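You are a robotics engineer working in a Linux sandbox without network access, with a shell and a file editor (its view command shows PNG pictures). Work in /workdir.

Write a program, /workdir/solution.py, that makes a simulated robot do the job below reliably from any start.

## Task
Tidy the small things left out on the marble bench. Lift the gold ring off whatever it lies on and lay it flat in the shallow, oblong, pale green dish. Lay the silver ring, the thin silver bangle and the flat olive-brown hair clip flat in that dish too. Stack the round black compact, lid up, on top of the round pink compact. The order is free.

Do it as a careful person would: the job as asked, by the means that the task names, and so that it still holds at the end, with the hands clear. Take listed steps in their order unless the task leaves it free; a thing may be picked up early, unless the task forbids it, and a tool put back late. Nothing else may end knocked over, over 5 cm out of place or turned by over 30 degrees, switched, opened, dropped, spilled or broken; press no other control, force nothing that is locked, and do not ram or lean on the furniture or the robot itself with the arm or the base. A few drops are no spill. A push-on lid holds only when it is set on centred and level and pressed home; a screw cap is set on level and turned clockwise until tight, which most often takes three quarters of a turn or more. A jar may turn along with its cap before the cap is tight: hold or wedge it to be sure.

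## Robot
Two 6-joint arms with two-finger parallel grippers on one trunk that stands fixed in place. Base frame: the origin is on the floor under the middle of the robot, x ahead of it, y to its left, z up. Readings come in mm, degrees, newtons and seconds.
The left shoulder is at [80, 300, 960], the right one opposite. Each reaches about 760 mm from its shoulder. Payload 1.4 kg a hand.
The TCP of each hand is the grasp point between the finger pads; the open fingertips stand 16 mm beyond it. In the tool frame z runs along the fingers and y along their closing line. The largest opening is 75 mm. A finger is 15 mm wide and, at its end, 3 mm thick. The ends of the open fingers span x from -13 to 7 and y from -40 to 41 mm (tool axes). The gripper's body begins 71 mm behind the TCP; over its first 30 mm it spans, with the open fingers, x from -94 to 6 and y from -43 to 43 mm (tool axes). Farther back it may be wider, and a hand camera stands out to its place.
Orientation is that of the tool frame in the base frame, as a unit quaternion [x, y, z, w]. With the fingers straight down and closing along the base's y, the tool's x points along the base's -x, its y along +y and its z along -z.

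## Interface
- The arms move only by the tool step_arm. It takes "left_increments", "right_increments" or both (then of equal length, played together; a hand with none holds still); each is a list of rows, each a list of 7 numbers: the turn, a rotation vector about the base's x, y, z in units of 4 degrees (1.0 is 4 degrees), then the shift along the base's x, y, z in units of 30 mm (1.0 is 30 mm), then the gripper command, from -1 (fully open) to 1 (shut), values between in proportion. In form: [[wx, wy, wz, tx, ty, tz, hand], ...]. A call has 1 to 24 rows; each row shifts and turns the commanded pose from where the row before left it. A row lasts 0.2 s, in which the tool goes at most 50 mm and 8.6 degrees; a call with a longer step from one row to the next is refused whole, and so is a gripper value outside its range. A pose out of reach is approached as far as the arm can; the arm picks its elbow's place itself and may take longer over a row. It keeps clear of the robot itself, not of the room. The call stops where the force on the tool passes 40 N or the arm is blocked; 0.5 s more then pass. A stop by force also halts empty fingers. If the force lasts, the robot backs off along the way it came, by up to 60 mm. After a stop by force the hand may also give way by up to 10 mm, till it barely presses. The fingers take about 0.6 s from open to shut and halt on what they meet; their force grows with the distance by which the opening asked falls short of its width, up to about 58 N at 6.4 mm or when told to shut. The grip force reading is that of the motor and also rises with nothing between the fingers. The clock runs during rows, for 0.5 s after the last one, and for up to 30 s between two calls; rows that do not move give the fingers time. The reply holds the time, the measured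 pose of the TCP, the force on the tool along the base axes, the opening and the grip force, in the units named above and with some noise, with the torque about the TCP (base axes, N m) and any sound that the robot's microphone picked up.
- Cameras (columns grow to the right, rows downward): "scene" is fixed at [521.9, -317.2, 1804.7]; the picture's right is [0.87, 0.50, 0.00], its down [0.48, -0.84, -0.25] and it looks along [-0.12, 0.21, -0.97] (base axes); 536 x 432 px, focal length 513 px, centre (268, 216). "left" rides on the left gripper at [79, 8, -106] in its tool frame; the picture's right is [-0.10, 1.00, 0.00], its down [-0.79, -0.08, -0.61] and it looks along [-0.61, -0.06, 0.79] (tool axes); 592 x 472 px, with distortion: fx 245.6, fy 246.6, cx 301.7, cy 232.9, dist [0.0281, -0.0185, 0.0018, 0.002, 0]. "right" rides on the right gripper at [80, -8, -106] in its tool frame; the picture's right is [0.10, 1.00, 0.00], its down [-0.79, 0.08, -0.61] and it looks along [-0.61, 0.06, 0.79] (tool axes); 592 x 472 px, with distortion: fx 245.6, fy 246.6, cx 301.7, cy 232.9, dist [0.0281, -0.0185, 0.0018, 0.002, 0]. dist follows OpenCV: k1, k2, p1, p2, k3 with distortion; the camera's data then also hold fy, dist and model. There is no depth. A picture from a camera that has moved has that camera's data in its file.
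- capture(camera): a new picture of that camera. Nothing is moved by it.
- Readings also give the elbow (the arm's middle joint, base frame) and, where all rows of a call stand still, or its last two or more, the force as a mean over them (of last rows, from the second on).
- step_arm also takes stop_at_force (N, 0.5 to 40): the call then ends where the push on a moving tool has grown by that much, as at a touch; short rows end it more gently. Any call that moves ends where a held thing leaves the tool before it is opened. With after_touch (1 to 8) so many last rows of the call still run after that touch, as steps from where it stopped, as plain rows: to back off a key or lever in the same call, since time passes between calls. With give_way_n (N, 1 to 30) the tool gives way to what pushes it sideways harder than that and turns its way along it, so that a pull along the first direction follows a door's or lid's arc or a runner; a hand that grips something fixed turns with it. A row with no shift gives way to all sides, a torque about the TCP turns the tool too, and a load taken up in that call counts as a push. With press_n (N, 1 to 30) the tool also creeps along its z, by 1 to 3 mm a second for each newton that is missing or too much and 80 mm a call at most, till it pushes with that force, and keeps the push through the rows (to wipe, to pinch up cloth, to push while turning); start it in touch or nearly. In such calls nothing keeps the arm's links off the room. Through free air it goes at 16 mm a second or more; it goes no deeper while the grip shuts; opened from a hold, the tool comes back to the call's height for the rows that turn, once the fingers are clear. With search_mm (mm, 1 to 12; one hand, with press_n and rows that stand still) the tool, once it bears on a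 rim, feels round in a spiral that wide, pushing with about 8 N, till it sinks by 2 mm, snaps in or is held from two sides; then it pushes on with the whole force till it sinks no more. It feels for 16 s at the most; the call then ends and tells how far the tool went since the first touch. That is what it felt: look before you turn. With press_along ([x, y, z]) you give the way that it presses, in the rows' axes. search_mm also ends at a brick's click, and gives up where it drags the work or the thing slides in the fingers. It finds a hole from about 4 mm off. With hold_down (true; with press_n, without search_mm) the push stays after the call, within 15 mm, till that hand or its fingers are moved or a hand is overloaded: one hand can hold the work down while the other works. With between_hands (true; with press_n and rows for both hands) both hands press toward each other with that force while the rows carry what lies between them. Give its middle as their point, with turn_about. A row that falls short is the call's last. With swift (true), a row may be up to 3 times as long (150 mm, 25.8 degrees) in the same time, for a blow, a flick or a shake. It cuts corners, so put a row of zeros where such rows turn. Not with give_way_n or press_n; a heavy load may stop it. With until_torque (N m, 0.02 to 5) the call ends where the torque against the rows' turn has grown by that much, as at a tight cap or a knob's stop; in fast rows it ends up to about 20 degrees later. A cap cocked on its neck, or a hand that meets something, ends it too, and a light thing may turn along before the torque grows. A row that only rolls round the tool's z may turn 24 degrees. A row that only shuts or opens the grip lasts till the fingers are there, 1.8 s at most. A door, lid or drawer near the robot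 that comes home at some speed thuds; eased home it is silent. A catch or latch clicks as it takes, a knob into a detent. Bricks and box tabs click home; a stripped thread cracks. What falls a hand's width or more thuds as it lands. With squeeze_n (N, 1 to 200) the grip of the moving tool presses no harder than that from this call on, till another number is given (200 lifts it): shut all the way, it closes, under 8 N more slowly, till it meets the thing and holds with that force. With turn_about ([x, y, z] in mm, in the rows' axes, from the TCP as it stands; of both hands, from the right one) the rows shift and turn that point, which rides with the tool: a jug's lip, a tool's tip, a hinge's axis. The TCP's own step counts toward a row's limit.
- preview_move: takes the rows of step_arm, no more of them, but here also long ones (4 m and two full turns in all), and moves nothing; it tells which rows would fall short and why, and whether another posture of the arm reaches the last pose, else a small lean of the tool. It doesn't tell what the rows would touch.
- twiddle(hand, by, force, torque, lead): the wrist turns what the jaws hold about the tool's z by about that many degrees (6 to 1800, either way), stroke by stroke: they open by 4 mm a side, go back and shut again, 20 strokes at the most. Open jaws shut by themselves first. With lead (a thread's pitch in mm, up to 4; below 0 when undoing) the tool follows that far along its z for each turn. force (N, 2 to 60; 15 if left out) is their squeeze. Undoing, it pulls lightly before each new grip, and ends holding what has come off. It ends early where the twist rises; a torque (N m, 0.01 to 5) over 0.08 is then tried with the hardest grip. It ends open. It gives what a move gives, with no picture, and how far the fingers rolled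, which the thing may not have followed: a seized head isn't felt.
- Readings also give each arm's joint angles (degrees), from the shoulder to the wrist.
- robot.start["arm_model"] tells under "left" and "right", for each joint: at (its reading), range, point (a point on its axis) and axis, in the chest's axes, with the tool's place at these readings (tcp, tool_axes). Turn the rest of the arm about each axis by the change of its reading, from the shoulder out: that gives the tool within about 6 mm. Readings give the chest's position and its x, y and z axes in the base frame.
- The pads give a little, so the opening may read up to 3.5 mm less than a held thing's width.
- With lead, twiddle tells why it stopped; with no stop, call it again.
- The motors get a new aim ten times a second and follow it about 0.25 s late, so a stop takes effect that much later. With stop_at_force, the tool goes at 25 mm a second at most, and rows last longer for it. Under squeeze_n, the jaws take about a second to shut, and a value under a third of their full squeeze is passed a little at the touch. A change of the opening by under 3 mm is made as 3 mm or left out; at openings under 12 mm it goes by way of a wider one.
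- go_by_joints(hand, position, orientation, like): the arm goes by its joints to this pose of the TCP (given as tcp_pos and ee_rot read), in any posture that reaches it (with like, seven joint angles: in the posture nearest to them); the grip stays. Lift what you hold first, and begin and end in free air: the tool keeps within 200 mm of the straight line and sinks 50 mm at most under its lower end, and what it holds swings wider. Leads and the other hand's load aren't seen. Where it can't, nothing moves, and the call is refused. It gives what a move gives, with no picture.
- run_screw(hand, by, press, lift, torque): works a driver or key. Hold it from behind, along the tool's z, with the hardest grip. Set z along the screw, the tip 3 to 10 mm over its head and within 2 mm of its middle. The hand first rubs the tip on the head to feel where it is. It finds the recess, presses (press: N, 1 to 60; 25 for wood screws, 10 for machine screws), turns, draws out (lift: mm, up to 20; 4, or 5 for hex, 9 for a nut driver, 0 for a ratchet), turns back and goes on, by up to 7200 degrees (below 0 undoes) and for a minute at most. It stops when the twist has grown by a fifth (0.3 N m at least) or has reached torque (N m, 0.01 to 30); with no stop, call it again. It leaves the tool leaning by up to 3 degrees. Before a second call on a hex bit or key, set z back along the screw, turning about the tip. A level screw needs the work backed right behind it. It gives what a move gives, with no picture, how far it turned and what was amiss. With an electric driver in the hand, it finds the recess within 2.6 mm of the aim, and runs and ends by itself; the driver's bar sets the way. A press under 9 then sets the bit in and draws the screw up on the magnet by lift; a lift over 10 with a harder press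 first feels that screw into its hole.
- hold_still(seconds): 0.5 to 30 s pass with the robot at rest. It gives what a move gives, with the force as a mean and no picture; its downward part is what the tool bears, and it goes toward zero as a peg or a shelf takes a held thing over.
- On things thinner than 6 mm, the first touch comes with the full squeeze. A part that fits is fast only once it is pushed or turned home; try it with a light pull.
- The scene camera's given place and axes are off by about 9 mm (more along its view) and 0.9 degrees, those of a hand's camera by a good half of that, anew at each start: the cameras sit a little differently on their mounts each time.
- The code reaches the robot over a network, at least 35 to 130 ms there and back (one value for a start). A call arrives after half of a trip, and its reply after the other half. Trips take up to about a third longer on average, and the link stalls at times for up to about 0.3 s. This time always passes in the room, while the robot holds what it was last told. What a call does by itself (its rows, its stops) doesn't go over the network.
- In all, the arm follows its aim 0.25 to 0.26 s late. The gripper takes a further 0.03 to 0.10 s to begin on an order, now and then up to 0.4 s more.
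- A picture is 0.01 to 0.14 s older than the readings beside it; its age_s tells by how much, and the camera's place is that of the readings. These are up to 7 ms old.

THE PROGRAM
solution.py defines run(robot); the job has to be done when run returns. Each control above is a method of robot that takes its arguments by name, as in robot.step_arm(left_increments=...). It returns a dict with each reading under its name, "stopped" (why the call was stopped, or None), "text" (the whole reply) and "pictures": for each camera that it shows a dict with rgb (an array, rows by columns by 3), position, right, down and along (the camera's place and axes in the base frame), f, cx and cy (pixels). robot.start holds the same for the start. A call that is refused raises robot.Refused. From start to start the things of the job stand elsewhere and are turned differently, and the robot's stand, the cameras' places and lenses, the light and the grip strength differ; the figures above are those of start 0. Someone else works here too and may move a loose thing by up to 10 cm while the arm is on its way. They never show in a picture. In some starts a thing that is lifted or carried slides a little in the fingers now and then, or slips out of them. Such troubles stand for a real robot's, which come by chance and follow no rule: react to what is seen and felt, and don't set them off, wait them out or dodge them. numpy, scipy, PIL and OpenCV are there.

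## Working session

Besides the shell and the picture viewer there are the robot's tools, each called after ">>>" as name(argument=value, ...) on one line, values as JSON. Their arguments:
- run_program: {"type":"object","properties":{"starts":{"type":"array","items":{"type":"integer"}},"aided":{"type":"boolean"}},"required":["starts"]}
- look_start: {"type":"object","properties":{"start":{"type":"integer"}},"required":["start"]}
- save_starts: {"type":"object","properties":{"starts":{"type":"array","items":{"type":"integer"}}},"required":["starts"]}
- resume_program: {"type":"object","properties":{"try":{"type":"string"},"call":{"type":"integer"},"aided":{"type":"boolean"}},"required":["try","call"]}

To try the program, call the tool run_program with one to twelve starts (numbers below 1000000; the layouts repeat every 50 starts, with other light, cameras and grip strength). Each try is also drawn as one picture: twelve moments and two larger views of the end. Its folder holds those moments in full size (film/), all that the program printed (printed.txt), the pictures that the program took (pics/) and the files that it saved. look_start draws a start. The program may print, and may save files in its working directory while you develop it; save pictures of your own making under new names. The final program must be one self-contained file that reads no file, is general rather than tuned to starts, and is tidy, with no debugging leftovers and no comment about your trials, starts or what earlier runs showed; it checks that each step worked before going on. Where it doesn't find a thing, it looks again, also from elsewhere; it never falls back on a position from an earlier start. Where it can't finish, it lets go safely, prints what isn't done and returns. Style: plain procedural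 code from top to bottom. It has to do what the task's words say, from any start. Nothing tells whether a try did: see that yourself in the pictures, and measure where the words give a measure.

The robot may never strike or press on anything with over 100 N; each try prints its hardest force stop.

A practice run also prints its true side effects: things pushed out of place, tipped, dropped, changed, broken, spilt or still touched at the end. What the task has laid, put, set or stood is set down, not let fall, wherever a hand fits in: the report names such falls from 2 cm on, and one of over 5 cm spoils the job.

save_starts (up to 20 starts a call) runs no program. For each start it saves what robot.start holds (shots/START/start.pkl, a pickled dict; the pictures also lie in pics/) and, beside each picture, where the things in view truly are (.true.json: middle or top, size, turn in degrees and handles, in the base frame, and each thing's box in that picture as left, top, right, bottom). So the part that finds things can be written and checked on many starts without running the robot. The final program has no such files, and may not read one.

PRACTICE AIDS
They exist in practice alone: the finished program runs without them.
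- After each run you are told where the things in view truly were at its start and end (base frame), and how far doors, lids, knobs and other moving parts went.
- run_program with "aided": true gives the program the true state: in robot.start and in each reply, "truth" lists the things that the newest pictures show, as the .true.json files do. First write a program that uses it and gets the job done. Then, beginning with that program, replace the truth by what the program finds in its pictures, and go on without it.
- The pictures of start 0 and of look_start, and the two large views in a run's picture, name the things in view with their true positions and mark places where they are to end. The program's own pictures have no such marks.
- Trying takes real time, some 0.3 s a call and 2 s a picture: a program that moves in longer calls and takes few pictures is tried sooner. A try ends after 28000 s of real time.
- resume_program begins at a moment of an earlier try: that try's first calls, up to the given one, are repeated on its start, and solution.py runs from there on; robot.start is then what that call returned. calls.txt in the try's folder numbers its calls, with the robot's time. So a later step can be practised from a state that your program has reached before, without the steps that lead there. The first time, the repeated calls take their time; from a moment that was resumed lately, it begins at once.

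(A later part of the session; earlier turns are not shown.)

View /workdir/v/a.png

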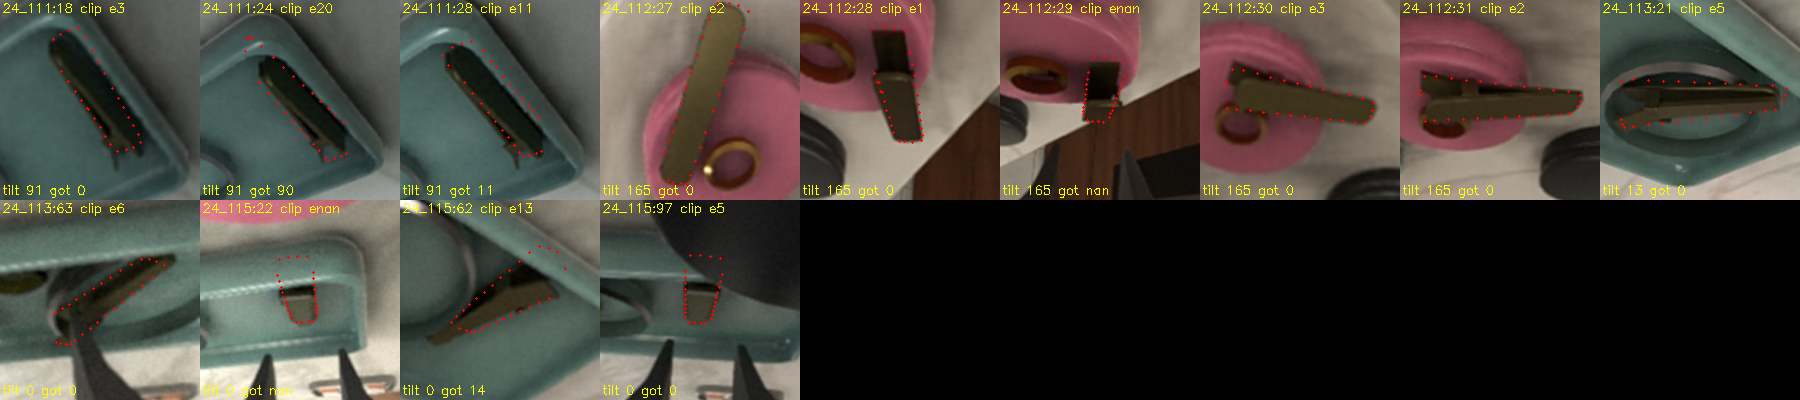

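View /workdir/v/b.png

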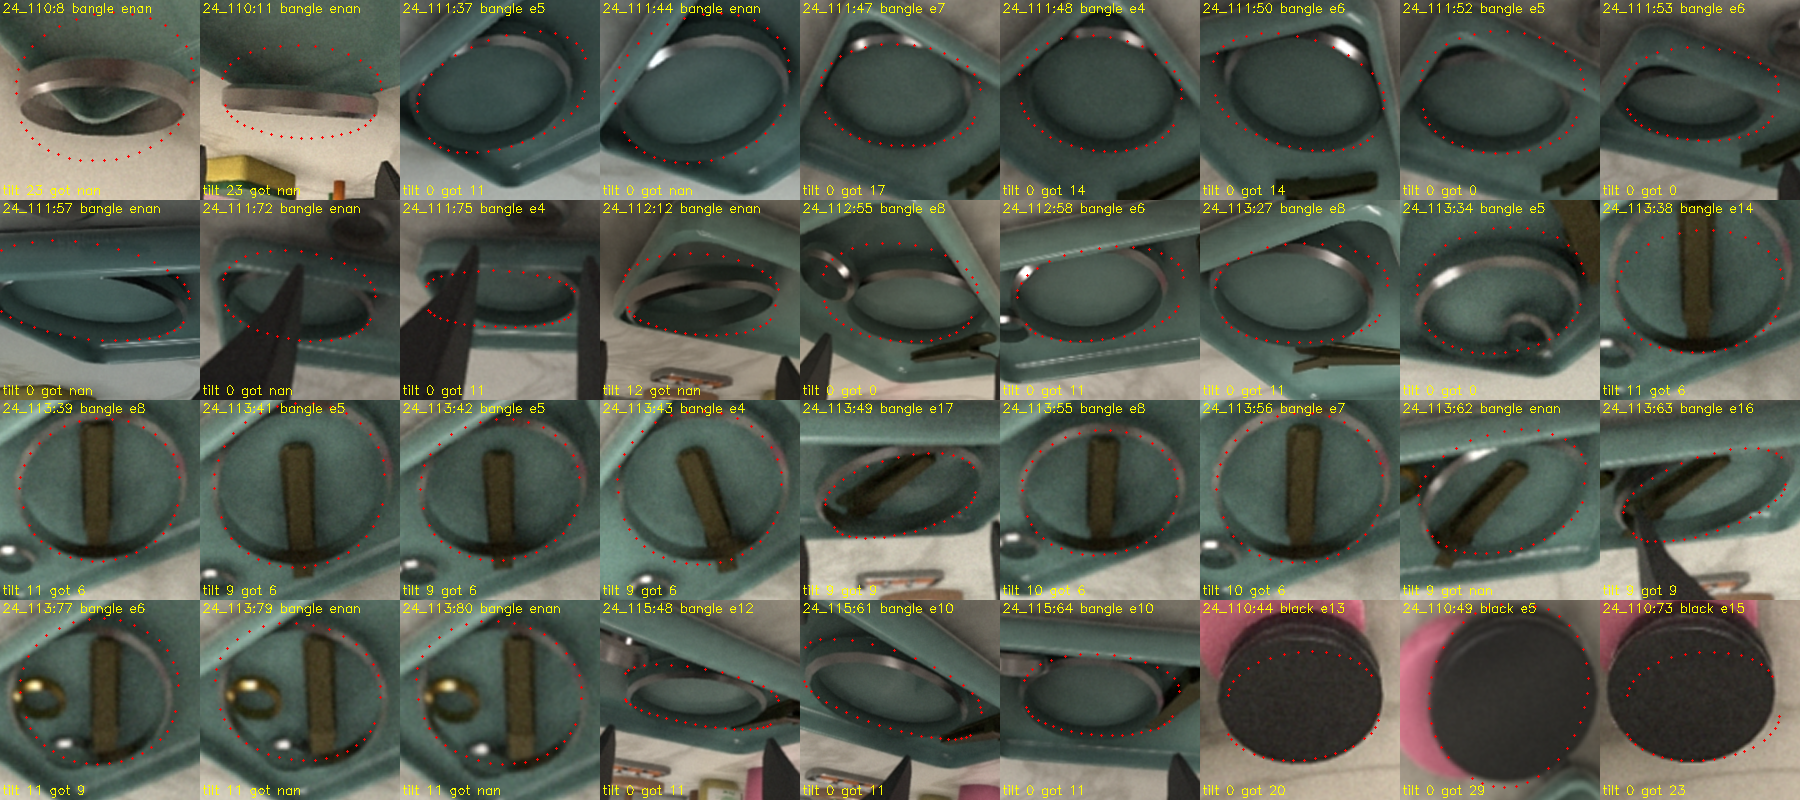

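```bash
cd /workdir; wc -l dev/core.py; cp dev/core.py bak/core10.py; sed -n 1,420p dev/core.py
```

```text
1621 dev/core.py
"""Tidy the marble bench: the rings, the bangle and the hair clip go into the green dish,
and the black compact goes onto the pink one.

The scene camera gives a map of the bench top. Each hand picture is matched to the marble's
veins on that map, which tells where the hand really is. All places are in the map's frame.
Lengths are in mm and angles in radians, unless a name or a comment says otherwise.
A thing's pose is the middle of its foot (x, y, z), its yaw, how steeply it rises along x and y,
and its roll, which is a quarter turn for a clip that stands on its edge.
"""
from types import SimpleNamespace

import cv2
import numpy as np
from scipy.spatial.transform import Rotation

BENCH = 850.0           # height of the bench top
CELL = 1.5              # size of a map cell
FULL_OPENING = 75.0
CARRY = 34.0            # height over the bench at which things are carried
TRAVEL = 70.0           # height at which an empty hand travels
DISH_FLOOR = 4.0        # height of the dish's floor
DISH_ROOM = (65.0, 40.0)    # half sizes of the flat part of that floor
UP = np.array([0.0, 0.0, 1.0])
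SIDES = {"left": 1, "right": -1}
JOBS = ("bangle", "clip", "silver", "gold", "black")

# half: half length and width; corner: corner radius; tall: height (at each end, for the clip);
# side: corners of its side's profile, as inset and share of the height; wall: thickness, if it is hollow;
# mix: weights of lightness, redness and yellowness that make the thing stand out, by contrast.
COMPACT = dict(half=(35, 35), corner=35, tall=(18, 18), side=((1.3, 0), (0.5, 0.9), (2.8, 1)))
BAND = ((1.2, 0), (0.6, 0.45), (1.9, 1))
THINGS = {
    "dish": dict(label="green dish", half=(75, 50), corner=10, tall=(16, 16), side=((4, 0), (0.7, 0.5), (2, 1)),
                 wall=5, mix=(0, -1, 0), contrast=0.08),
    "pink": dict(COMPACT, label="pink compact", mix=(0, 1, 0), contrast=0.2),
    "black": dict(COMPACT, label="black compact", mix=(-1, 0, 0), contrast=0.5, squeeze=22),
    "clip": dict(label="hair clip", half=(30, 6.2), corner=3, tall=(2.5, 12.5), side=((0.8, 0), (0, 0.3), (2, 1)),
                 mix=(-0.35, 0, 1), contrast=0.22, squeeze=18),
    "bangle": dict(label="bangle", half=(33, 33), corner=33, tall=(9, 9), side=((-0.6, 0), (0.3, 0.5), (1.3, 1)),
                   wall=2.2, mix=(-1, 0, 0), contrast=0.12, squeeze=14),
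    "gold": dict(label="gold ring", half=(11, 11), corner=11, tall=(6, 6), side=BAND,
                 mix=(-0.6, 0, 0.8), contrast=0.22, squeeze=18),
    "silver": dict(label="silver ring", half=(11.5, 11.5), corner=11.5, tall=(7, 7), side=BAND,
                   mix=(-1, 0, 0), contrast=0.22, squeeze=18),
}

# The clip's base, jaw, lever and hinge, each by four sections: place along it, height, half width, thickness.
CLIP_PARTS = (((-29.5, 0, 3, 1.9), (-26.5, 0, 6, 1.9), (26.5, 0, 6, 1.9), (29.5, 0, 3, 1.9)),
              ((-26.6, 0.6, 4.2, 2.6), (14.3, 5.8, 4.2, 2.6)) * 2,
              ((14.3, 5.8, 4.5, 2.6), (28.8, 11.2, 4.5, 2.6)) * 2,
              ((9.7, 0.5, 6, 8), (18.9, 0.5, 6, 8)) * 2)
CLIP_CORNERS = np.array([[(along, side * half, low + up - 4) for along, low, half, thick in part
                          for side in (-1, 1) for up in (0, thick)] for part in CLIP_PARTS])

# How far friction keeps each joint behind its aim, and the turn over which that builds up.
PLAY = np.radians([0.12, 0.6, 0.3, 0.2, 0.1, 0.1])
PLAY_ONSET = np.radians(0.12)

# Bends of the elbow, and how far it may turn in a row at each without shaking the hand (degrees).
ELBOW_PACE = ((20, 34, 46, 64), (1.0, 1.5, 3.5, 12.0))

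# Sections of a finger: distance behind its tip along the tool's z, width, thickness.
FINGER = ((0, 10, 2.5), (13, 18, 5), (27, 28, 8.5), (68, 78, 40))


# ---------------------------------------------------------------- geometry

def turn(vector):
    return Rotation.from_rotvec(vector).as_matrix()


def turn_of(matrix):
    return Rotation.from_matrix(matrix).as_rotvec()


def dot(a, b):
    return (a * b).sum(-1)


def length(vector):
    return np.linalg.norm(vector, axis=-1)


def unit(vector):
    return vector / (length(vector)[..., None] + 1e-9)


def level(angle):
    """The level unit vector with this heading."""
    return np.stack([np.cos(angle), np.sin(angle), np.zeros(np.shape(angle))], -1)


def wrapped(angle):
    return (angle + np.pi) % (2 * np.pi) - np.pi


def tool_axes(heading, lean):
    """Axes of a tool that closes along a level line and leans out along its heading."""
    side = level(heading + np.pi / 2)
    along = level(heading) * np.sin(lean) - UP * np.cos(lean)
    return np.stack([np.cross(side, along), side, along], -1)


def combinations(*values):
    return np.stack(np.meshgrid(*values, indexing="ij"), -1).reshape(-1, len(values))


def flat_poses(places, yaws):
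    return np.c_[places, np.zeros(len(places)) + yaws, np.zeros((len(places), 3))]


def is_flat(pose):
    return length(pose[4:]) < 0.1


def axes_of(poses):
    """A thing's own axes at each pose, leaving its roll aside."""
    return turn(np.cross(poses[..., 4:] * [1, 1, 0], UP)) @ turn(poses[..., 3:4] * UP)


def overhang(name, pose):
    """How far the ends of a leaning thing lie above and below its middle."""
    return THINGS[name]["half"][0] * length(pose[4:6])


def top_of(name, pose):
    return pose[2] + max(THINGS[name]["tall"]) + overhang(name, pose)


def in_frame_of(pose, points):
    """Level coordinates of points along and across a pose."""
    x, y = points[..., 0] - pose[0], points[..., 1] - pose[1]
    c, s = np.cos(pose[3]), np.sin(pose[3])
    return c * x + s * y, c * y - s * x


def outside(name, pose, points):
    """How far points lie outside a thing's outline, seen from above; negative within."""
    thing = THINGS[name]
    u, v = in_frame_of(pose, points)
    u = np.abs(u) - thing["half"][0] + thing["corner"]
    v = np.abs(v) - thing["half"][1] + thing["corner"]
    return np.hypot(np.maximum(u, 0), np.maximum(v, 0)) + np.minimum(np.maximum(u, v), 0) - thing["corner"]


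def gap_to(name, pose, points):
    """Level distance from points to a thing, which for a hollow one is to its wall."""
    gap = outside(name, pose, points)
    wall = THINGS[name].get("wall")
    return gap if wall is None else np.maximum(gap, -gap - wall)


def is_round(name):
    return THINGS[name]["corner"] == THINGS[name]["half"][0]


def outline(name, poses):
    """For each pose: points round a thing's foot, their outward normals, its own up and its height there."""
    thing = THINGS[name]
    (a, b), r = thing["half"], thing["corner"]
    if is_round(name):
        normals = level(np.linspace(0, 2 * np.pi, 20 if r < 20 else 36, endpoint=False))
        points = r * normals
    else:
        points, normals = [], []
        for quarter in range(4):
            out, on = level(quarter * np.pi / 2), level((quarter + 1) * np.pi / 2)
            far, wide = (a, b) if quarter % 2 == 0 else (b, a)
            count = max(2, round(10 * wide / a))
            for share in (2 * np.arange(count) + 1) / count - 1:
                points.append(out * far + on * share * (wide - r))
                normals.append(out)
            points.append(out * (far - r) + on * (wide - r) + unit(out + on) * r)
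            normals.append(unit(out + on))
        points, normals = np.array(points), np.array(normals)
    tall, on_edge = np.interp(points[:, 0], (-a, a), thing["tall"]), poses[:, 6:] != 0
    points = np.where(on_edge[..., None], points * np.c_[np.ones(len(tall)), tall / (2 * b) + 0.08, 0 * tall], points)
    spin = axes_of(poses).transpose(0, 2, 1)
    return poses[:, None, :3] + points @ spin, normals @ spin, spin[:, 2:], np.where(on_edge, 2 * b, tall)


def finger_section(back, opening, side):
    """Corners of a finger's section, in the tool's axes from the middle between the tips."""
    wide, thick = (np.interp(back, *np.array(FINGER).T[[0, k]]) for k in (1, 2))
    return [(x, side * (opening / 2 + y), -back) for x in (0, -wide) for y in (0, thick)]


# ---------------------------------------------------------------- the arms

def describe_arm(start, hand):
    model, chest = start["arm_model"][hand], np.array(start["chest position"])
    point, roll = np.array(model["point"]) + chest, np.array(model["axis"][6])
    wrist = point[6] + roll * dot(point[5] - point[6], roll)
    tcp, axes = np.array(model["tcp"]) + chest, np.array(model["tool_axes"]).T
    read_tcp, read_axes = read_pose(start, hand)
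    camera = view_of(start["pictures"][hand])
    arm = SimpleNamespace(
        name=hand, base=np.array([*point[0, :2], point[1, 2]]), offset=length(point[1, :2] - point[0, :2]),
        upper=length(point[3] - point[1]), fore=length(point[4] - point[3]), neck=length(wrist - point[4]),
        wrist=(wrist - tcp) @ axes, camera_place=(camera.place - read_tcp) @ read_axes,
        camera_axes=read_axes.T @ camera.axes, aim=read_tcp, lead=np.zeros(6), opening=FULL_OPENING,
        sightings=[], errors=np.zeros(len(ERROR_SIZES)), parked=False, calibrated=False)
    arm.tips = np.array([5.0, 0.0, 16.0]) - arm.camera_place
    arm.flex_limit = posture(arm, tcp, axes).angles[3] + np.radians(model["range"][4][1] - model["at"][4])
    return arm


def read_pose(readings, hand):
    return np.array(readings[hand + "_tcp_pos"]), Rotation.from_quat(readings[hand + "_ee_rot"]).as_matrix()


def posture(arm, tcp, axes):
    """The joints' angles, axes and places and the reach to spare, for poses of the tool."""
    wrist, along = tcp + axes @ arm.wrist, axes[..., 2]
    out = unit((wrist - arm.base) * [1, 1, 0])
    side = np.cross(UP, out)
    neck = unit(along - side * dot(along, side)[..., None])
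    shoulder, knuckle, across = arm.base + out * arm.offset, wrist - neck * arm.neck, np.cross(neck, side)
    spare = arm.upper + arm.fore - length(knuckle - shoulder)
    span = arm.upper + arm.fore - np.maximum(spare, 6)
    bend = np.arccos(np.clip((span ** 2 - arm.upper ** 2 - arm.fore ** 2) / (2 * arm.upper * arm.fore), -1, 1))
    rise = (np.arctan2((knuckle - shoulder)[..., 2], dot(knuckle - shoulder, out))
            + np.arctan2(arm.fore * np.sin(bend), arm.upper + arm.fore * np.cos(bend)))
    elbow = shoulder + arm.upper * (out * np.cos(rise)[..., None] + UP * np.sin(rise)[..., None])
    angles = [np.arctan2(out[..., 1], out[..., 0]), rise, bend,
              rise - bend - np.arctan2(neck[..., 2], dot(neck, out)), np.arcsin(dot(along, side)),
              np.arctan2(dot(axes[..., 1], across), -dot(axes[..., 0], across))]
    return SimpleNamespace(
        angles=np.stack(angles, -1), spare=spare, out=out,
        joints=[(UP + 0 * out, arm.base), (side, shoulder), (side, elbow), (side, knuckle),
                (across, wrist), (along, wrist)],
        levers=[dot(wrist - shoulder, out) / 400, dot(wrist - elbow, out) / 250])


def poses_at(arm, angles):
    """The tool's places and axes at rows of joint angles."""
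    swing, rise, bend, flex, yaw, roll = angles.T[..., None]
    out = level(swing[:, 0])
    side = np.cross(UP, out)
    upper, fore, neck = (out * np.cos(slope) + UP * np.sin(slope) for slope in (rise, rise - bend, rise - bend - flex))
    wrist = arm.base + arm.offset * out + arm.upper * upper + arm.fore * fore + arm.neck * neck
    along, across = neck * np.cos(yaw) + side * np.sin(yaw), np.cross(neck, side)
    closing = np.cross(across, along) * np.cos(roll) + across * np.sin(roll)
    axes = np.stack([np.cross(closing, along), closing, along], -1)
    return wrist - axes @ arm.wrist, axes


def strain(arm, tcp, axes):
    """A cost for poses near the end of the arm's reach; infinite beyond it."""
    pose = posture(arm, tcp, axes)
    usable = (pose.spare > 8) & (pose.angles[..., 3] < arm.flex_limit - 0.05) & (np.abs(pose.angles[..., 5]) < 1.9)
    return np.where(usable, np.interp(pose.spare, (8, 13, 20, 30, 50), (24, 13, 6, 2, 0)), np.inf)


# Expected sizes of what sets the true hand apart from its readings: six joint offsets, two sags,
# the camera mount's shift and turn, and the map's shift, turn and scale.
ERROR_SIZES = np.array([0.035] * 6 + [0.012] * 2 + [6.0] * 3 + [0.01] * 3 + [20.0, 20.0, 0.017, 0.013])


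def error_effects(arm, tcp, axes):
    """The shift and turn of the hand camera for a unit of each of those errors."""
    camera, pose = tcp + axes @ arm.camera_place, posture(arm, tcp, axes)
    none, from_middle = 0 * camera, camera - [500, 0, BENCH]
    effects = [(np.cross(axis, camera - point), axis) for axis, point in pose.joints]
    effects += [tuple(part * lever[..., None] for part in effects[k + 1]) for k, lever in enumerate(pose.levers)]
    effects += [(axes[..., k], none) for k in range(3)] + [(none, axes[..., k]) for k in range(3)]
    effects += [(none + [1, 0, 0], none), (none + [0, 1, 0], none),
                (np.cross(UP, from_middle), none + UP), (from_middle, none)]
    return np.stack([np.concatenate(effect, -1) for effect in effects], -1)


def spread(shift, degrees):
    return np.diag([shift ** 2] * 3 + [np.radians(degrees) ** 2] * 3)


def fit_errors(arm, tcp, axes):
    """Fit the arm's errors to its sightings, trusting those near this pose most; give the covariance."""
    normal, weighted = np.diag(ERROR_SIZES ** -2.0), np.zeros(len(ERROR_SIZES))
    for seen in arm.sightings:
        away = length(seen.tcp - tcp) / 100 + length(turn_of(seen.axes @ axes.T)) / 0.5
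        weight = seen.effects.T @ np.linalg.inv(seen.covariance + spread(0.3 + away, 0.1 + 0.2 * away))
        normal, weighted = normal + weight @ seen.effects, weighted + weight @ seen.error
    covariance = np.linalg.inv(normal)
    arm.errors = covariance @ weighted
    return covariance


def as_true(arm, tcp, axes):
    """Where the middle between the fingertips really is, and the true axes, at these readings."""
    error = error_effects(arm, tcp, axes) @ arm.errors
    true_axes = turn(error[..., 3:]) @ axes
    return tcp + axes @ arm.camera_place + error[..., :3] + true_axes @ arm.tips * (1 + arm.errors[-1]), true_axes


def as_read(arm, tips, true_axes):
    """The readings at which the fingertips really have this pose."""
    tcp, axes = tips - true_axes @ (arm.camera_place + arm.tips), true_axes
    for _ in range(3):
        got, got_axes = as_true(arm, tcp, axes)
        tcp, axes = tcp + tips - got, true_axes @ np.swapaxes(got_axes, -1, -2) @ axes
    return tcp, axes


# ---------------------------------------------------------------- pictures

def blur(image, sigma):
    return cv2.GaussianBlur(image, (0, 0), sigma, borderType=cv2.BORDER_REPLICATE)


def disc(radius):
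    return cv2.getStructuringElement(cv2.MORPH_ELLIPSE, (2 * radius + 1, 2 * radius + 1))


def view_of(picture):
    """A picture as lightness, redness and yellowness (all logarithmic), with its camera."""
    u, _, v = np.linalg.svd(np.array([picture["right"], picture["down"], picture["along"]], float).T)
    rgb = np.asarray(picture["rgb"], np.float32)
    red, green, blue = cv2.split(np.log(blur(rgb, 0.6) + 4))
    return SimpleNamespace(
        grey=rgb.mean(2), tones=np.dstack([(red + green + blue) / 3, red - green, (red + green) / 2 - blue]),
        free=np.ones(rgb.shape[:2], np.float32), place=np.array(picture["position"], float), axes=u @ v,
        focal=np.array([picture["f"], picture.get("fy", picture["f"])], float),
        centre=np.array([picture["cx"], picture["cy"]]) - 0.5,
        lens=np.array(picture.get("dist", np.zeros(5)), float), close=False)


def pixels_of(view, local):
    """Pixels of points that are given in the camera's own axes."""
    depth = np.maximum(local[..., 2], 1e-3)
    x, y = np.clip(local[..., 0] / depth, -2, 2), np.clip(local[..., 1] / depth, -2, 2)
    k1, k2, p1, p2 = view.lens[:4]
    r2 = np.minimum(x * x + y * y, 3)
    gain = 1 + r2 * (k1 + r2 * k2)
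    pixels = np.stack([x * gain + 2 * p1 * x * y + p2 * (r2 + 2 * x * x),
                       y * gain + 2 * p2 * x * y + p1 * (r2 + 2 * y * y)], -1) * view.focal + view.centre
    return np.where(local[..., 2:] > 1, pixels, -1000.0)


def project(view, points):
    return pixels_of(view, (points - view.place) @ view.axes)


def sample(image, pixels):
    """The image's values at any array of pixels; zero outside it."""
    count = pixels.size // 2
    rows = np.zeros((count // 512 + 1, 512, 2), np.float32)
    rows.reshape(-1, 2)[:count] = pixels.reshape(-1, 2)
    values = cv2.remap(image, rows, None, cv2.INTER_LINEAR)
    return values.reshape(-1, *image.shape[2:])[:count].reshape(*pixels.shape[:-1], *image.shape[2:])


def balance(view, points):
    """Make the view's tones relative to the marble, which most of these points lie on."""
    pixels = project(view, points)
    tones = sample(view.tones, pixels)[sample(view.free, pixels) > 0.99]
    tones = tones[np.hypot(tones[:, 1] - 0.03, tones[:, 2] - 0.07) < 0.22]
    if len(tones) < 30:
        tones = view.tones[view.free > 0][::23]
    view.tones = view.tones - np.median(tones[tones[:, 0] > np.percentile(tones[:, 0], 80) - 0.3], 0)


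def colours(tones):
    light, red, yellow = np.moveaxis(tones, -1, 0)
    return dict(
        marble=(np.abs(red) < 0.08) & (yellow > -0.09) & (yellow < 0.17) & (light > -0.65),
        shade=(np.abs(red) < 0.12) & (yellow > -0.09) & (yellow < 0.17) & (light > -1.05),
        dish=(red < -0.08) & (red > -0.4) & (yellow < 0.03) & (light > -1.4),
        pink=(red > 0.12) & (yellow < 0.2) & (light > -1.4),
        black=(light < -0.5) & (red > -0.2) & (red < 0.3) & (yellow < 0.1),
        clip=(yellow > 0.15) & (red > -0.2) & (red < 0.24) & (light < 0.05),
        gold=(yellow > 0.1) & (red > -0.2),
        silver=(red < 0.12) & (red > -0.33) & (yellow < 0.12) & (yellow > -0.2) & (light > -1.8))


def mask_gripper(view, arm, opening):
    hidden = np.zeros(view.grey.shape, np.uint8)
    for side in (-1, 1):
        for near, far in zip(FINGER, FINGER[1:]):
            corners = finger_section(near[0], opening, side) + finger_section(far[0], opening, side)
            pixels = pixels_of(view, (arm.tips + corners) @ arm.camera_axes)
            cv2.fillConvexPoly(hidden, cv2.convexHull(pixels.round().astype(np.int32)), 1)
    hidden[int(pixels[:, 1].min() + 0.4 * np.ptp(pixels[:, 1])):] = 1
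    view.free = 1 - cv2.dilate(hidden, disc(3 if arm.calibrated else 20)).astype(np.float32)


def measure_fingertips(arm, views, opening):
    """The vector from the camera to the middle between the open fingertips, or None.
    The brightest of several pictures is taken at each pixel, so the fingers stand out."""
    view = views[0]
    grey = np.max([blur(v.grey, 0.6) / np.percentile(v.grey[:260], 75) for v in views], 0)
    matrix = np.array([[view.focal[0], 0, view.centre[0]], [0, view.focal[1], view.centre[1]], [0, 0, 1]])
    rows, targets = [], []
    for side in (-1, 1):
        offset = np.array([0, side * (opening / 2 + 1), 0])
        left, top = (pixels_of(view, (arm.tips + offset) @ arm.camera_axes) - [50, 55]).astype(int)
        box = cv2.resize(grey[top:top + 120, left:left + 100], None, fx=4, fy=4, interpolation=cv2.INTER_CUBIC)
        dark = box < (np.percentile(box, 4) + np.median(box[:160])) / 2
        _, labels = cv2.connectedComponents(cv2.morphologyEx(dark.astype(np.uint8), cv2.MORPH_OPEN, disc(3)))
        finger = labels == 1 + np.bincount(labels[-1], minlength=2)[1:].argmax()
        ys, xs = np.nonzero(finger)
        if len(ys) < 500 or ys.min() < 20:
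            return None
        x, y = int(xs[ys < ys.min() + 6].mean()), ys.min()
        around = box[y - 16:y + 50, max(x - 24, 0):x + 24]
        edge = (np.percentile(around, 8) + np.median(around[:10])) / 2
        ys, xs = np.nonzero((cv2.dilate(finger.astype(np.uint8), disc(5)) > 0) & (box < edge))
        y = np.sort(ys)[8]
        tip = np.array([left, top]) + (np.array([xs[ys < y + 10].mean(), y]) + 0.5) / 4 - 0.5
        ray = arm.camera_axes @ unit(np.append(cv2.undistortPoints(tip[None, None], matrix, view.lens), 1))
        rows.append(np.eye(3) - np.outer(ray, ray))
        targets.append(-rows[-1] @ offset)
    rows, targets = np.vstack(rows), np.concatenate(targets)
    tips = np.linalg.lstsq(rows, targets, rcond=None)[0]
    return tips if length(rows @ tips - targets) < 1.3 and length(tips - arm.tips) < 25 else None


# ---------------------------------------------------------------- the map, and matching to it

def make_map(view):
    """The scene picture laid onto the bench top, with the bare marble and the bench's front edge."""
```

```bash
cd /workdir; sed -n 420,830p dev/core.py
```

```text
    """The scene picture laid onto the bench top, with the bare marble and the bench's front edge."""
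    xs, ys = np.arange(220, 950, CELL), np.arange(-620, 620, CELL)
    points = combinations(xs, ys, [BENCH]).reshape(len(xs), len(ys), 3)
    balance(view, points[(points[..., 0] > 480) & (np.abs(points[..., 1]) < 400)][::5])
    pixels = project(view, points)
    shown = cv2.erode((sample(view.free, pixels) > 0.99).astype(np.uint8), disc(2)) > 0
    tones = sample(view.tones, pixels)
    smooth = blur(tones, 1.2)
    marble = (shown & colours(smooth)["marble"] & (smooth[..., 0] > -0.45)).astype(np.uint8)
    _, labels, sizes, _ = cv2.connectedComponentsWithStats(cv2.morphologyEx(marble, cv2.MORPH_OPEN, disc(4)))
    marble = labels == 1 + sizes[1:, 4].argmax()
    first = marble.argmax(0)
    columns = np.nonzero((first > 6) & shown[np.maximum(first - 6, 0), np.arange(len(ys))])[0]
    edge = [0.0, np.median(xs[first[columns]])]
    for band in (20, 8, 4):
        near = columns[np.abs(xs[first[columns]] - np.polyval(edge, ys[columns])) < band]
        edge = np.polyfit(ys[near], xs[first[near]], 1)
    inward = points[..., 0] - np.polyval(edge, points[..., 1])
    return SimpleNamespace(
        points=points, light=tones[..., 0].copy(), edge=edge, occupied=shown & ~marble & (inward > 8),
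        bare=cv2.erode((marble & (inward > 0)).astype(np.uint8), disc(3)).astype(np.float32))


def from_edge(chart, points):
    return points[..., 0] - np.polyval(chart.edge, points[..., 1])


def on_map(chart, layer, points):
    cells = ((points[..., :2] - chart.points[0, 0, :2]) / CELL)[..., ::-1]
    return sample(layer, np.clip(cells, 0, np.array(layer.shape[::-1]) - 1)).astype(float)


def map_window(chart, view, stride):
    """The part of the map that a hand camera sees well."""
    reach = np.clip(2.2 * (view.place[2] - BENCH) + 50, 170, 360)
    middle = view.place[:2] + unit(view.axes[:2, 2]) * reach * 0.45 - chart.points[0, 0, :2]
    low = np.clip((middle - reach) / CELL, 0, np.array(chart.bare.shape) - 30).astype(int)
    high = np.maximum((middle + reach) / CELL, low + 30).astype(int)
    part = slice(low[0], high[0], stride), slice(low[1], high[1], stride)
    return chart.points[part], blur(chart.light, 0.45 * stride - 0.35)[part], chart.bare[part]


def veins(light, mask, fine, coarse):
    """Band-passed lightness within a mask."""
    sharp, broad = (blur(light * mask, sigma) / (blur(mask, sigma) + 1e-4) for sigma in (fine, coarse))
    return np.clip(sharp - broad, -0.1, 0.1) * mask


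def laid_on_map(view, place, axes, points):
    """A hand picture's lightness, its bare marble and the length of its pixels, at map points."""
    offsets = points - place
    pixels = pixels_of(view, offsets @ axes)
    coarseness = dot(offsets, offsets) / max(place[2] - BENCH, 10) / view.focal[0]
    return sample(view.light, pixels), (sample(view.bare, pixels) > 0.99).astype(np.float32), coarseness


def rough_matches(chart, view):
    """The likeliest camera poses, from a coarse search round the view's own pose."""
    points, light, bare = map_window(chart, view, 3)
    size, margin = 3 * CELL, 13
    pattern = cv2.copyMakeBorder(veins(light, bare, 3.5 / size, 14 / size), *[margin] * 4, cv2.BORDER_CONSTANT)
    ray = unit(view.axes[:, 2] * [1, 1, 0]) * 0.9 - UP
    aim = view.place + ray * (view.place[2] - BENCH)
    angles, matches = np.radians([-6, -3, 0, 3, 6]), []
    for *spin, higher in combinations(angles, angles, angles, [-14, 0, 14]):
        turned = turn(spin) @ ray
        place, axes = aim + turned * (view.place[2] + higher - BENCH) / turned[2], turn(spin) @ view.axes
        seen, mask, coarseness = laid_on_map(view, place, axes, points)
        mask = mask * (coarseness < 7)
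        seen = veins(seen, mask, 3.5 / size, 14 / size)
        energy = (cv2.matchTemplate(pattern ** 2, mask, cv2.TM_CCORR) + 0.02) * ((seen ** 2).sum() + 0.02)
        fit = cv2.matchTemplate(pattern, seen, cv2.TM_CCORR) / np.sqrt(energy)
        shift = (np.array(np.unravel_index(fit.argmax(), fit.shape)) - margin) * size
        matches.append((fit.max(), place + [*shift, 0], axes))
    return [match[1:] for match in sorted(matches, key=lambda match: -match[0])[:3]]


def fine_match(chart, view, place, axes, prior):
    """Move the camera till its picture's veins lie on the map's: correlation, pose and information."""
    for stride, fine, coarse in ((3, 5.0, 20), (2, 3.0, 12), (1, 1.7, 8)):
        points, light, bare = map_window(chart, view, stride)
        size = stride * CELL
        for _ in range(6):
            seen, mask, coarseness = laid_on_map(view, place, axes, points)
            mask = mask * bare * (coarseness < 5 * fine)
            inner = cv2.erode(mask, disc(1)) > 0
            if inner.sum() * size ** 2 < 1500:
                return 0.0, place, axes, None
            weight = 1 / (1 + (coarseness[inner] / (1.5 * fine)) ** 2)
            a, b = veins(seen, mask, 1.15 * fine / size, coarse / size), veins(light, mask, fine / size, coarse / size)
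            a, b = (v / np.float32(np.sqrt(np.average(v[inner] ** 2, weights=weight)) + 1e-6) for v in (a, b))
            gx, gy = (slope[inner] for slope in np.gradient((a + b) / 2, size))
            offsets = points[inner] - place
            normal = np.stack([gx, gy, -(gx * offsets[:, 0] + gy * offsets[:, 1]) / offsets[:, 2]], 1)
            slopes = np.hstack([normal, np.cross(offsets, normal)])
            misfit = (blur((a - b) ** 2 * mask, 2 * fine / size) / (blur(mask, 2 * fine / size) + 1e-4))[inner]
            noise = np.median(misfit) + 1e-3
            trust = weight / (1 + misfit / (3 * noise)) ** 2 * size ** 2 / (8 * np.pi * fine ** 2 * noise)
            information = slopes.T * trust @ slopes
            moved = np.concatenate([place - view.place, turn_of(axes @ view.axes.T)])
            step = 1.3 * np.linalg.solve(information + prior, slopes.T * trust @ (a - b)[inner] - prior @ moved)
            place, axes = place + step[:3], turn(step[3:]) @ axes
            if length(step[:3]) + 100 * length(step[3:]) < 0.06 * fine:
                break
    return np.average((a * b)[inner], weights=weight), place, axes, information


def look(world, arm):
    """Take a hand picture and match it to the map, which also sharpens the fit of the arm's errors."""
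    world.read.update(world.robot.hold_still(seconds=0.5))
    view = view_of(world.robot.capture(camera=arm.name)["pictures"][arm.name])
    view.close = True
    read_place, read_axes = view.place, view.axes
    axes = read_axes @ arm.camera_axes.T
    tcp = read_place - axes @ arm.camera_place
    effects = error_effects(arm, tcp, axes)
    doubt = effects @ fit_errors(arm, tcp, axes) @ effects.T + spread(1.5, 0.4)
    expected = effects @ arm.errors
    view.place, view.axes = read_place + expected[:3], turn(expected[3:]) @ read_axes
    mask_gripper(view, arm, world.read[arm.name + "_gripper_width"])
    points, _, bare = map_window(world.chart, view, 3)
    balance(view, points[bare > 0])
    view.light = blur(view.tones[..., 0], 0.7)
    marble = colours(np.dstack([view.light, blur(view.tones[..., 1:], 1.5)]))["marble"].astype(np.uint8)
    view.bare = cv2.erode(cv2.morphologyEx(marble, cv2.MORPH_CLOSE, disc(1)), disc(4)) * view.free

    def match(starts):
        return max((fine_match(world.chart, view, *start, np.linalg.inv(doubt)) for start in starts),
                   key=lambda result: result[0])

    fit, place, true_axes, information = match([(view.place, view.axes)]) if arm.sightings else (0, 0, 0, 0)
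    if fit < 0.55 and view.place[2] > BENCH + 110:
        fit, place, true_axes, information = match(rough_matches(world.chart, view))
    if fit >= 0.55:
        error = np.concatenate([place - read_place, turn_of(true_axes @ read_axes.T)])
        if (error - expected) @ np.linalg.solve(doubt, error - expected) < 30:
            covariance = np.linalg.inv(information + np.linalg.inv(spread(50, 10)))
            arm.sightings.append(SimpleNamespace(tcp=tcp, axes=axes, effects=effects, error=error,
                                                 covariance=covariance))
            fit_errors(arm, tcp, axes)
            error = effects @ arm.errors
            view.place, view.axes = read_place + error[:3], turn(error[3:]) @ read_axes
    return view


# ---------------------------------------------------------------- finding things

def laid_before(world, name):
    """The things that this one may rest on: those that have not been moved since it was."""
    return [other for other in world.at if other != name and world.moved[other] <= world.moved[name]]


def surface(world, name, points):
    """Height of what a thing would meet at these points: the bench, or another thing that lies flat on it."""
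    height = np.full(points.shape[:-1], BENCH)
    for other in laid_before(world, name) if name in JOBS else ():
        pose = world.at[other]
        if is_flat(pose) and pose[2] < BENCH + 6:
            if other == "dish":
                height = np.where(outside(other, pose, points) < 0, np.maximum(height, BENCH + DISH_FLOOR), height)
            if not is_ring(other):
                top = pose[2] + np.mean(THINGS[other]["tall"])
                height = np.where(gap_to(other, pose, points) < 0.3, np.maximum(height, top), height)
    return height


def settle(world, name, poses):
    """These level poses, each raised and tilted as the thing would come to rest there: with its middle lowest."""
    foot, normals, _, _ = outline(name, poses)
    foot = foot - 2.8 * normals
    foot = np.hstack([foot, (foot + np.roll(foot, 1, 1)) / 2])
    heights, offsets = surface(world, name, foot), (foot - poses[:, None, :3])[..., :2].astype(np.float32)
    poses = np.c_[poses[:, :2], heights.max(1), poses[:, 3:]]
    uneven = np.nonzero(np.ptp(heights, axis=1) > 0)[0]
    steep, uphill = combinations(np.arange(0, 0.75, 0.05), np.radians(np.arange(0, 360, 15))).T
    rises = (steep * level(uphill).T[:2]).astype(np.float32)
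    for part in np.array_split(uneven, 1 + len(uneven) // 300):
        middles = (heights[part, :, None].astype(np.float32) - offsets[part] @ rises).max(1)
        poses[part, 2], poses[part, 4:6] = middles.min(1), rises.T[(middles + steep).argmin(1)]
    return poses


def is_ring(name):
    return name in ("gold", "silver")


def silhouette(view, name, poses):
    """The points of a thing that make its outline in a view, followed by what outline() gives."""
    foot, normals, up, tall = outline(name, poses)
    inset, share = np.array(THINGS[name]["side"], float).T
    to_camera = view.place - foot
    outmost = (inset * dot(up, to_camera)[..., None] + share * (tall * dot(normals, to_camera))[..., None]).argmin(-1)
    return foot - normals * inset[outmost, None] + up * (tall * share[outmost])[..., None], foot, normals, up, tall


def without(view, name, pose):
    """The view, leaving out what a thing at this pose covers: for the dish, all but its opening."""
    rim, foot, normals, up, tall = (part[0] for part in silhouette(view, name, pose[None]))
    pixels, covered = project(view, rim), np.zeros(view.free.shape, np.uint8)
    if pixels.min() < -900:
        return view
    cv2.fillConvexPoly(covered, cv2.convexHull(pixels.round().astype(np.int32)), 1)
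    if name == "dish":
        opening = project(view, foot - normals * (THINGS[name]["wall"] - 0.5) + up * tall[:, None])
        cv2.fillConvexPoly(covered, cv2.convexHull(opening.round().astype(np.int32)), 0)
    return SimpleNamespace(**{**vars(view), "free": view.free * (1 - cv2.dilate(covered, disc(2)))})


def seen_well(view, points):
    """Which points are in the picture, and neither far off nor seen at a flat angle."""
    offsets = view.place - points
    near = length(offsets) < np.minimum(2.9 * offsets[..., 2], 380 if view.close else np.inf)
    return near & (sample(view.free, project(view, points)) > 0.99)


def edge_scores(view, name, poses, gap, softness=1.0):
    """How well a thing's outline fits the picture at each pose, from -1 to 1."""
    thing, scores = THINGS[name], []
    image = view.tones @ np.float32(thing["mix"])

    def step(inner, outer):
        return np.tanh((sample(image, inner) - sample(image, outer)) / (thing["contrast"] * softness))

    for part in np.array_split(poses, 1 + len(poses) // 4000):
        rim, foot, normals, up, tall = silhouette(view, name, part)
        pixels = project(view, rim)
        along = project(view, rim + np.cross(up, normals)) - pixels
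        inward = unit(along[..., ::-1] * [1, -1]) * gap
        score = step(pixels + inward, pixels - inward)
        if name == "bangle":
            # Its wall shows as a dark band, which on the near side ends at a bright bevel.
            near_side = dot(normals, view.place - foot)[..., None] > 0
            bevel = up * 5.8 - normals if view.close else up * 9 - normals * 2.2
            hole = project(view, foot + np.where(near_side, bevel, -normals * 3))
            thin, middle = length(hole - pixels)[..., None] < 2 * gap, (hole + pixels) / 2
            outer = step(np.where(thin, middle, pixels + inward), pixels - inward)
            inner = step(np.where(thin, middle, hole - inward), hole + inward)
            score = 0.6 * np.minimum(outer, inner) + 0.2 * (outer + inner)
        elif is_ring(name) and not view.close:
            # From afar it is a dark circle with glints; edges that cross the circle count against it.
            band, across = project(view, foot - normals * 1.2 + up * 3.3), inward[..., ::-1] * [1, -1]
            outer, inner = step(band, band - 1.3 * inward), step(band, band + 1.8 * inward)
            score = (np.maximum(outer, -0.5 * outer) + 0.5 * np.abs(inner)
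                     - 1.15 * np.abs(step(pixels + across, pixels - across)))
        elif name == "silver":
            mouth = project(view, foot - normals * 2.3 + up * tall[..., None])
            score = (score + step(mouth + inward, mouth - inward)) / 2
        shown = sample(view.free, pixels - 2 * inward) * sample(view.free, pixels + inward) > 0.99
        scores.append((score * shown).sum(1) / np.maximum(shown.sum(1), 0.6 * shown.shape[1]))
    return np.concatenate(scores)


def refine(view, name, pose, reach):
    """The best-fitting pose within reach of this one, and its score."""
    for step in (reach / 4, reach / 12, reach / 36):
        shifts = np.arange(-4, 5) * step
        turns = [0] if is_round(name) else shifts[::2] / THINGS[name]["half"][0]
        poses = pose + combinations(shifts, shifts, [0], turns, [0], [0], [0])
        pose = poses[edge_scores(view, name, poses, 1.6 if step > 1 else 1.2, 2.5).argmax()]
    return pose, edge_scores(view, name, pose[None], 1.8)[0]


def slide_clip(view, gains, pose, reach):
    """Draw the clip at a pose, and slide it by up to reach pixels to where it covers the most gain."""
    corners = CLIP_CORNERS @ (turn([pose[6], 0, 0]) @ turn([0, 0.19 * (pose[6] == np.pi), 0])).T
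    pixels = project(view, pose[:3] + (corners - UP * corners[..., 2].min()) @ axes_of(pose).T)
    origin = np.floor(pixels.min((0, 1))) - 1
    size = np.minimum(pixels.max((0, 1)) - origin + 2, 300).astype(int)
    drawing = np.zeros(3 * size[::-1], np.uint8)
    for part in (pixels - origin) * 3 + 1:
        cv2.fillConvexPoly(drawing, cv2.convexHull((part * 16).astype(np.int32)), 255, shift=4)
    window = cv2.warpAffine(gains, np.c_[np.eye(2), reach - origin], size + 2 * reach)
    covered = cv2.matchTemplate(window, cv2.resize(drawing, size, interpolation=cv2.INTER_AREA) / np.float32(255),
                                cv2.TM_CCORR)
    _, gain, _, place = cv2.minMaxLoc(covered)
    per_mm = project(view, pose[:3] + np.eye(3)[:2]) - project(view, pose[:3])
    return pose + np.r_[(np.array(place) - reach) @ np.linalg.pinv(per_mm), np.zeros(5)], gain


def match_clip(world, view, start):
    """The pose near this one at which the clip's parts fit a hand picture best, and its score.
    The clip may stand on an edge or lie on its back; the latter counts as flat."""
    scale = view.focal[0] / length(view.place - start[:3])
    image = view.tones @ np.float32(THINGS["clip"]["mix"])
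    slopes = np.array(np.gradient(blur(image, 0.8)))
    down, right = slopes / np.sqrt((slopes ** 2).sum(0) + 0.08 ** 2)
    raised = np.tanh((image - blur(image, 12 * scale)) / 0.15 - 1)
    gains = np.float32((0.07 * raised / scale - np.gradient(down, axis=0) - np.gradient(right, axis=1)) * view.free)
    fits = []
    for flip, roll in combinations([0, np.pi], [0, np.pi / 2, -np.pi / 2, np.pi]):
        pose = np.r_[start[:3], start[3] + flip, start[4:6], roll]
        for reach, turns in ((12, np.arange(-3, 4) * 0.1), (4, np.arange(-2, 3) * 0.04), (2, np.arange(-1, 2) * 0.02)):
            tries = pose + combinations([0], [0], [0], turns, [0], [0], [0])
            if reach < 12:
                tries = settle(world, "clip", tries * [1, 1, 1, 1, 0, 0, 1])
            pose, gain = max((slide_clip(view, gains, pose, int(reach * scale) + 1) for pose in tries),
                             key=lambda fit: fit[1])
        fits.append((np.r_[pose[:6], roll * (roll != np.pi)], gain * (0.93 if roll else 1)))
    pose, gain = max(fits, key=lambda fit: fit[1])
    rim = body_pixels(view, "clip", pose, [1])
    return pose, gain / (cv2.arcLength(np.float32(rim), True) * max(sample(view.free, rim).mean(), 0.6) + 1)


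def colour_share(view, pixels, kinds):
    """The share of these pixels that have one of these colours; hidden ones do not count."""
    shown = sample(view.free, pixels) > 0.99
    found = colours(sample(view.tones, pixels[shown]))
    return np.any([found[kind] for kind in kinds], 0).mean() if shown.sum() > 3 else 1.0


def body_pixels(view, name, pose, sizes):
    """Pixels on a thing's outline, shrunk to each of these shares of its size."""
    rim = project(view, silhouette(view, name, pose[None])[0][0])
    return np.vstack([rim.mean(0) + (rim - rim.mean(0)) * size for size in sizes])


def likeness(view, name, pose):
    """From 0 to 1: how much of what lies within the thing's outline has its colour."""
    body = body_pixels(view, name, pose, (0.96,) if name == "bangle" else (0.85, 0.6))
    share = colour_share(view, body, [name] if name != "bangle" else ["silver"])
    if name == "gold":
        share = 2 * share if view.close else max(2 * share, colour_share(view, body, ["pink"]))
    elif name == "clip":
        share = min(3 * share, colour_share(view, body, ["clip", "black"]))
    elif name == "dish":
        share *= 1.4
    return np.clip((share - 0.25) / 0.5, 0, 1)


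def stands_free(world, view, name, pose):
    """From 0 to 1: how much of what lies round the thing's outline is a surface that it may lie on."""
    rim, _, normals, _, _ = silhouette(view, name, pose[None])
    around = np.vstack([rim[0] + normals[0] * 5, rim[0] + normals[0] * 11])
    around = around[from_edge(world.chart, around) > 5]
    for other in set(JOBS) & set(world.at) - {name}:
        around = around[gap_to(other, world.at[other], around) > 6]
    share = colour_share(view, project(view, around), {"shade", "dish", "pink"} - {name})
    return np.clip((share - 0.55) / 0.35, 0, 1)


def roundness(view, name, pose):
    """From 0 to 1: how far the edges on a thing's outline run along it rather than across it."""
    rim, _, normals, up, _ = silhouette(view, name, pose[None])
    pixels = project(view, rim)
    along = unit(project(view, rim + np.cross(up, normals)) - pixels) * 1.8
    over, beside = (np.abs(sample(view.tones, pixels + step) - sample(view.tones, pixels - step))[..., 0]
                    for step in (along[..., ::-1] * [1, -1], along))
    return (over / (over + beside + 0.03)).mean()


def sheen(view, name, pose):
    """From 0 to 1: how clearly a ring shows its own metal, which sets it apart from the clip and the dish."""
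    tones = sample(view.tones, body_pixels(view, name, pose, (0.8, 0.65, 0.5, 0.35, 0.2)))
    _, red, yellow = np.percentile(tones, 88, axis=0)
    return np.clip((yellow - 0.58) / 0.15 if name == "gold" else (red + 0.14) / 0.08, 0, 1)


def sight_gap(world, view, others, spots):
    """How far the line of sight to each spot keeps from these other things."""
    gap = np.full(len(spots), 99.0)
    for other in set(others) & set(world.at):
        pose = world.at[other]
        taller = pose[2] + np.mean(THINGS[other]["tall"]) - spots[:, 2:]
        for share in (0, 0.5, 1):
            points = spots + (view.place - spots) * share * taller / (view.place[2] - spots[:, 2:])
            gap = np.where(taller[:, 0] > 1, np.minimum(gap, gap_to(other, pose, points)), gap)
    return gap


def in_plain_view(world, view, name, poses, anywhere):
    """Which of these poses of a thing would not be hidden by, or mixed up with, the other things."""
    others = set(THINGS) - {name}
    if is_ring(name) and not view.close:
        return sight_gap(world, view, others, poses[:, :3]) > 9
    if is_ring(name) or name == "clip":
        return sight_gap(world, view, others - {"dish", "bangle"}, poses[:, :3]) > (3 if anywhere else -3)
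    return sight_gap(world, view, ["black"] * (name == "bangle"), poses[:, :3]) > -15


def trust(world, view, name, pose, anywhere):
    """From 0 to 1: how far all but its outline speaks for a thing's having this pose."""
    share = likeness(view, name, pose) * (stands_free(world, view, name, pose) if anywhere else 1)
    if is_ring(name) and view.close:
        wanted = np.interp(sight_gap(world, view, set(THINGS) - {name}, pose[None, :3])[0], (6, 12), (0.66, 0.52))
        share *= np.clip(1 + (roundness(view, name, pose) - wanted + 0.08 * (not anywhere)) / 0.08, 0, 1)
        if not is_flat(pose) or BENCH + DISH_FLOOR + 1 < pose[2] < BENCH + 17:
            share *= sheen(view, name, pose)
    return share * (1 if is_flat(pose) else 0.95)


def best_fit(world, view, name, spots, turns, anywhere):
    """The pose at or near these spots and turns at which a thing fits the picture best, and its score."""
    poses = np.vstack([flat_poses(spots, yaw) for yaw in ([0.0] if is_round(name) else turns)])
    if len(poses) and name in JOBS and (name in world.awry or not anywhere):
        poses = settle(world, name, poses)
    poses = poses[in_plain_view(world, view, name, poses, anywhere)]
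    best, best_score = None, 0.15
    if not len(poses):
        return best, best_score
    gap = max(1.5, 0.6 * search_step(name) * view.focal[0] / length(spots.mean(0) - view.place))
    scores = edge_scores(view, name, poses, gap)
    for _ in range(3 if not anywhere else 40 if is_ring(name) else 8):
        if scores.max() < 0.5 * best_score:
            break
        pose = poses[scores.argmax()]
        scores[length(poses[:, :2] - pose[:2]) < max(THINGS[name]["half"][1], 10)] = -1
        if name == "clip" and view.close:
            fits = [match_clip(world, view, pose)]
        else:
            flips = [] if likeness(view, name, pose) < 0.2 else [0, np.pi] if name == "clip" else [0]
            fits = [refine(view, name, pose + [0, 0, 0, flip, 0, 0, 0], 4.0) for flip in flips]
```

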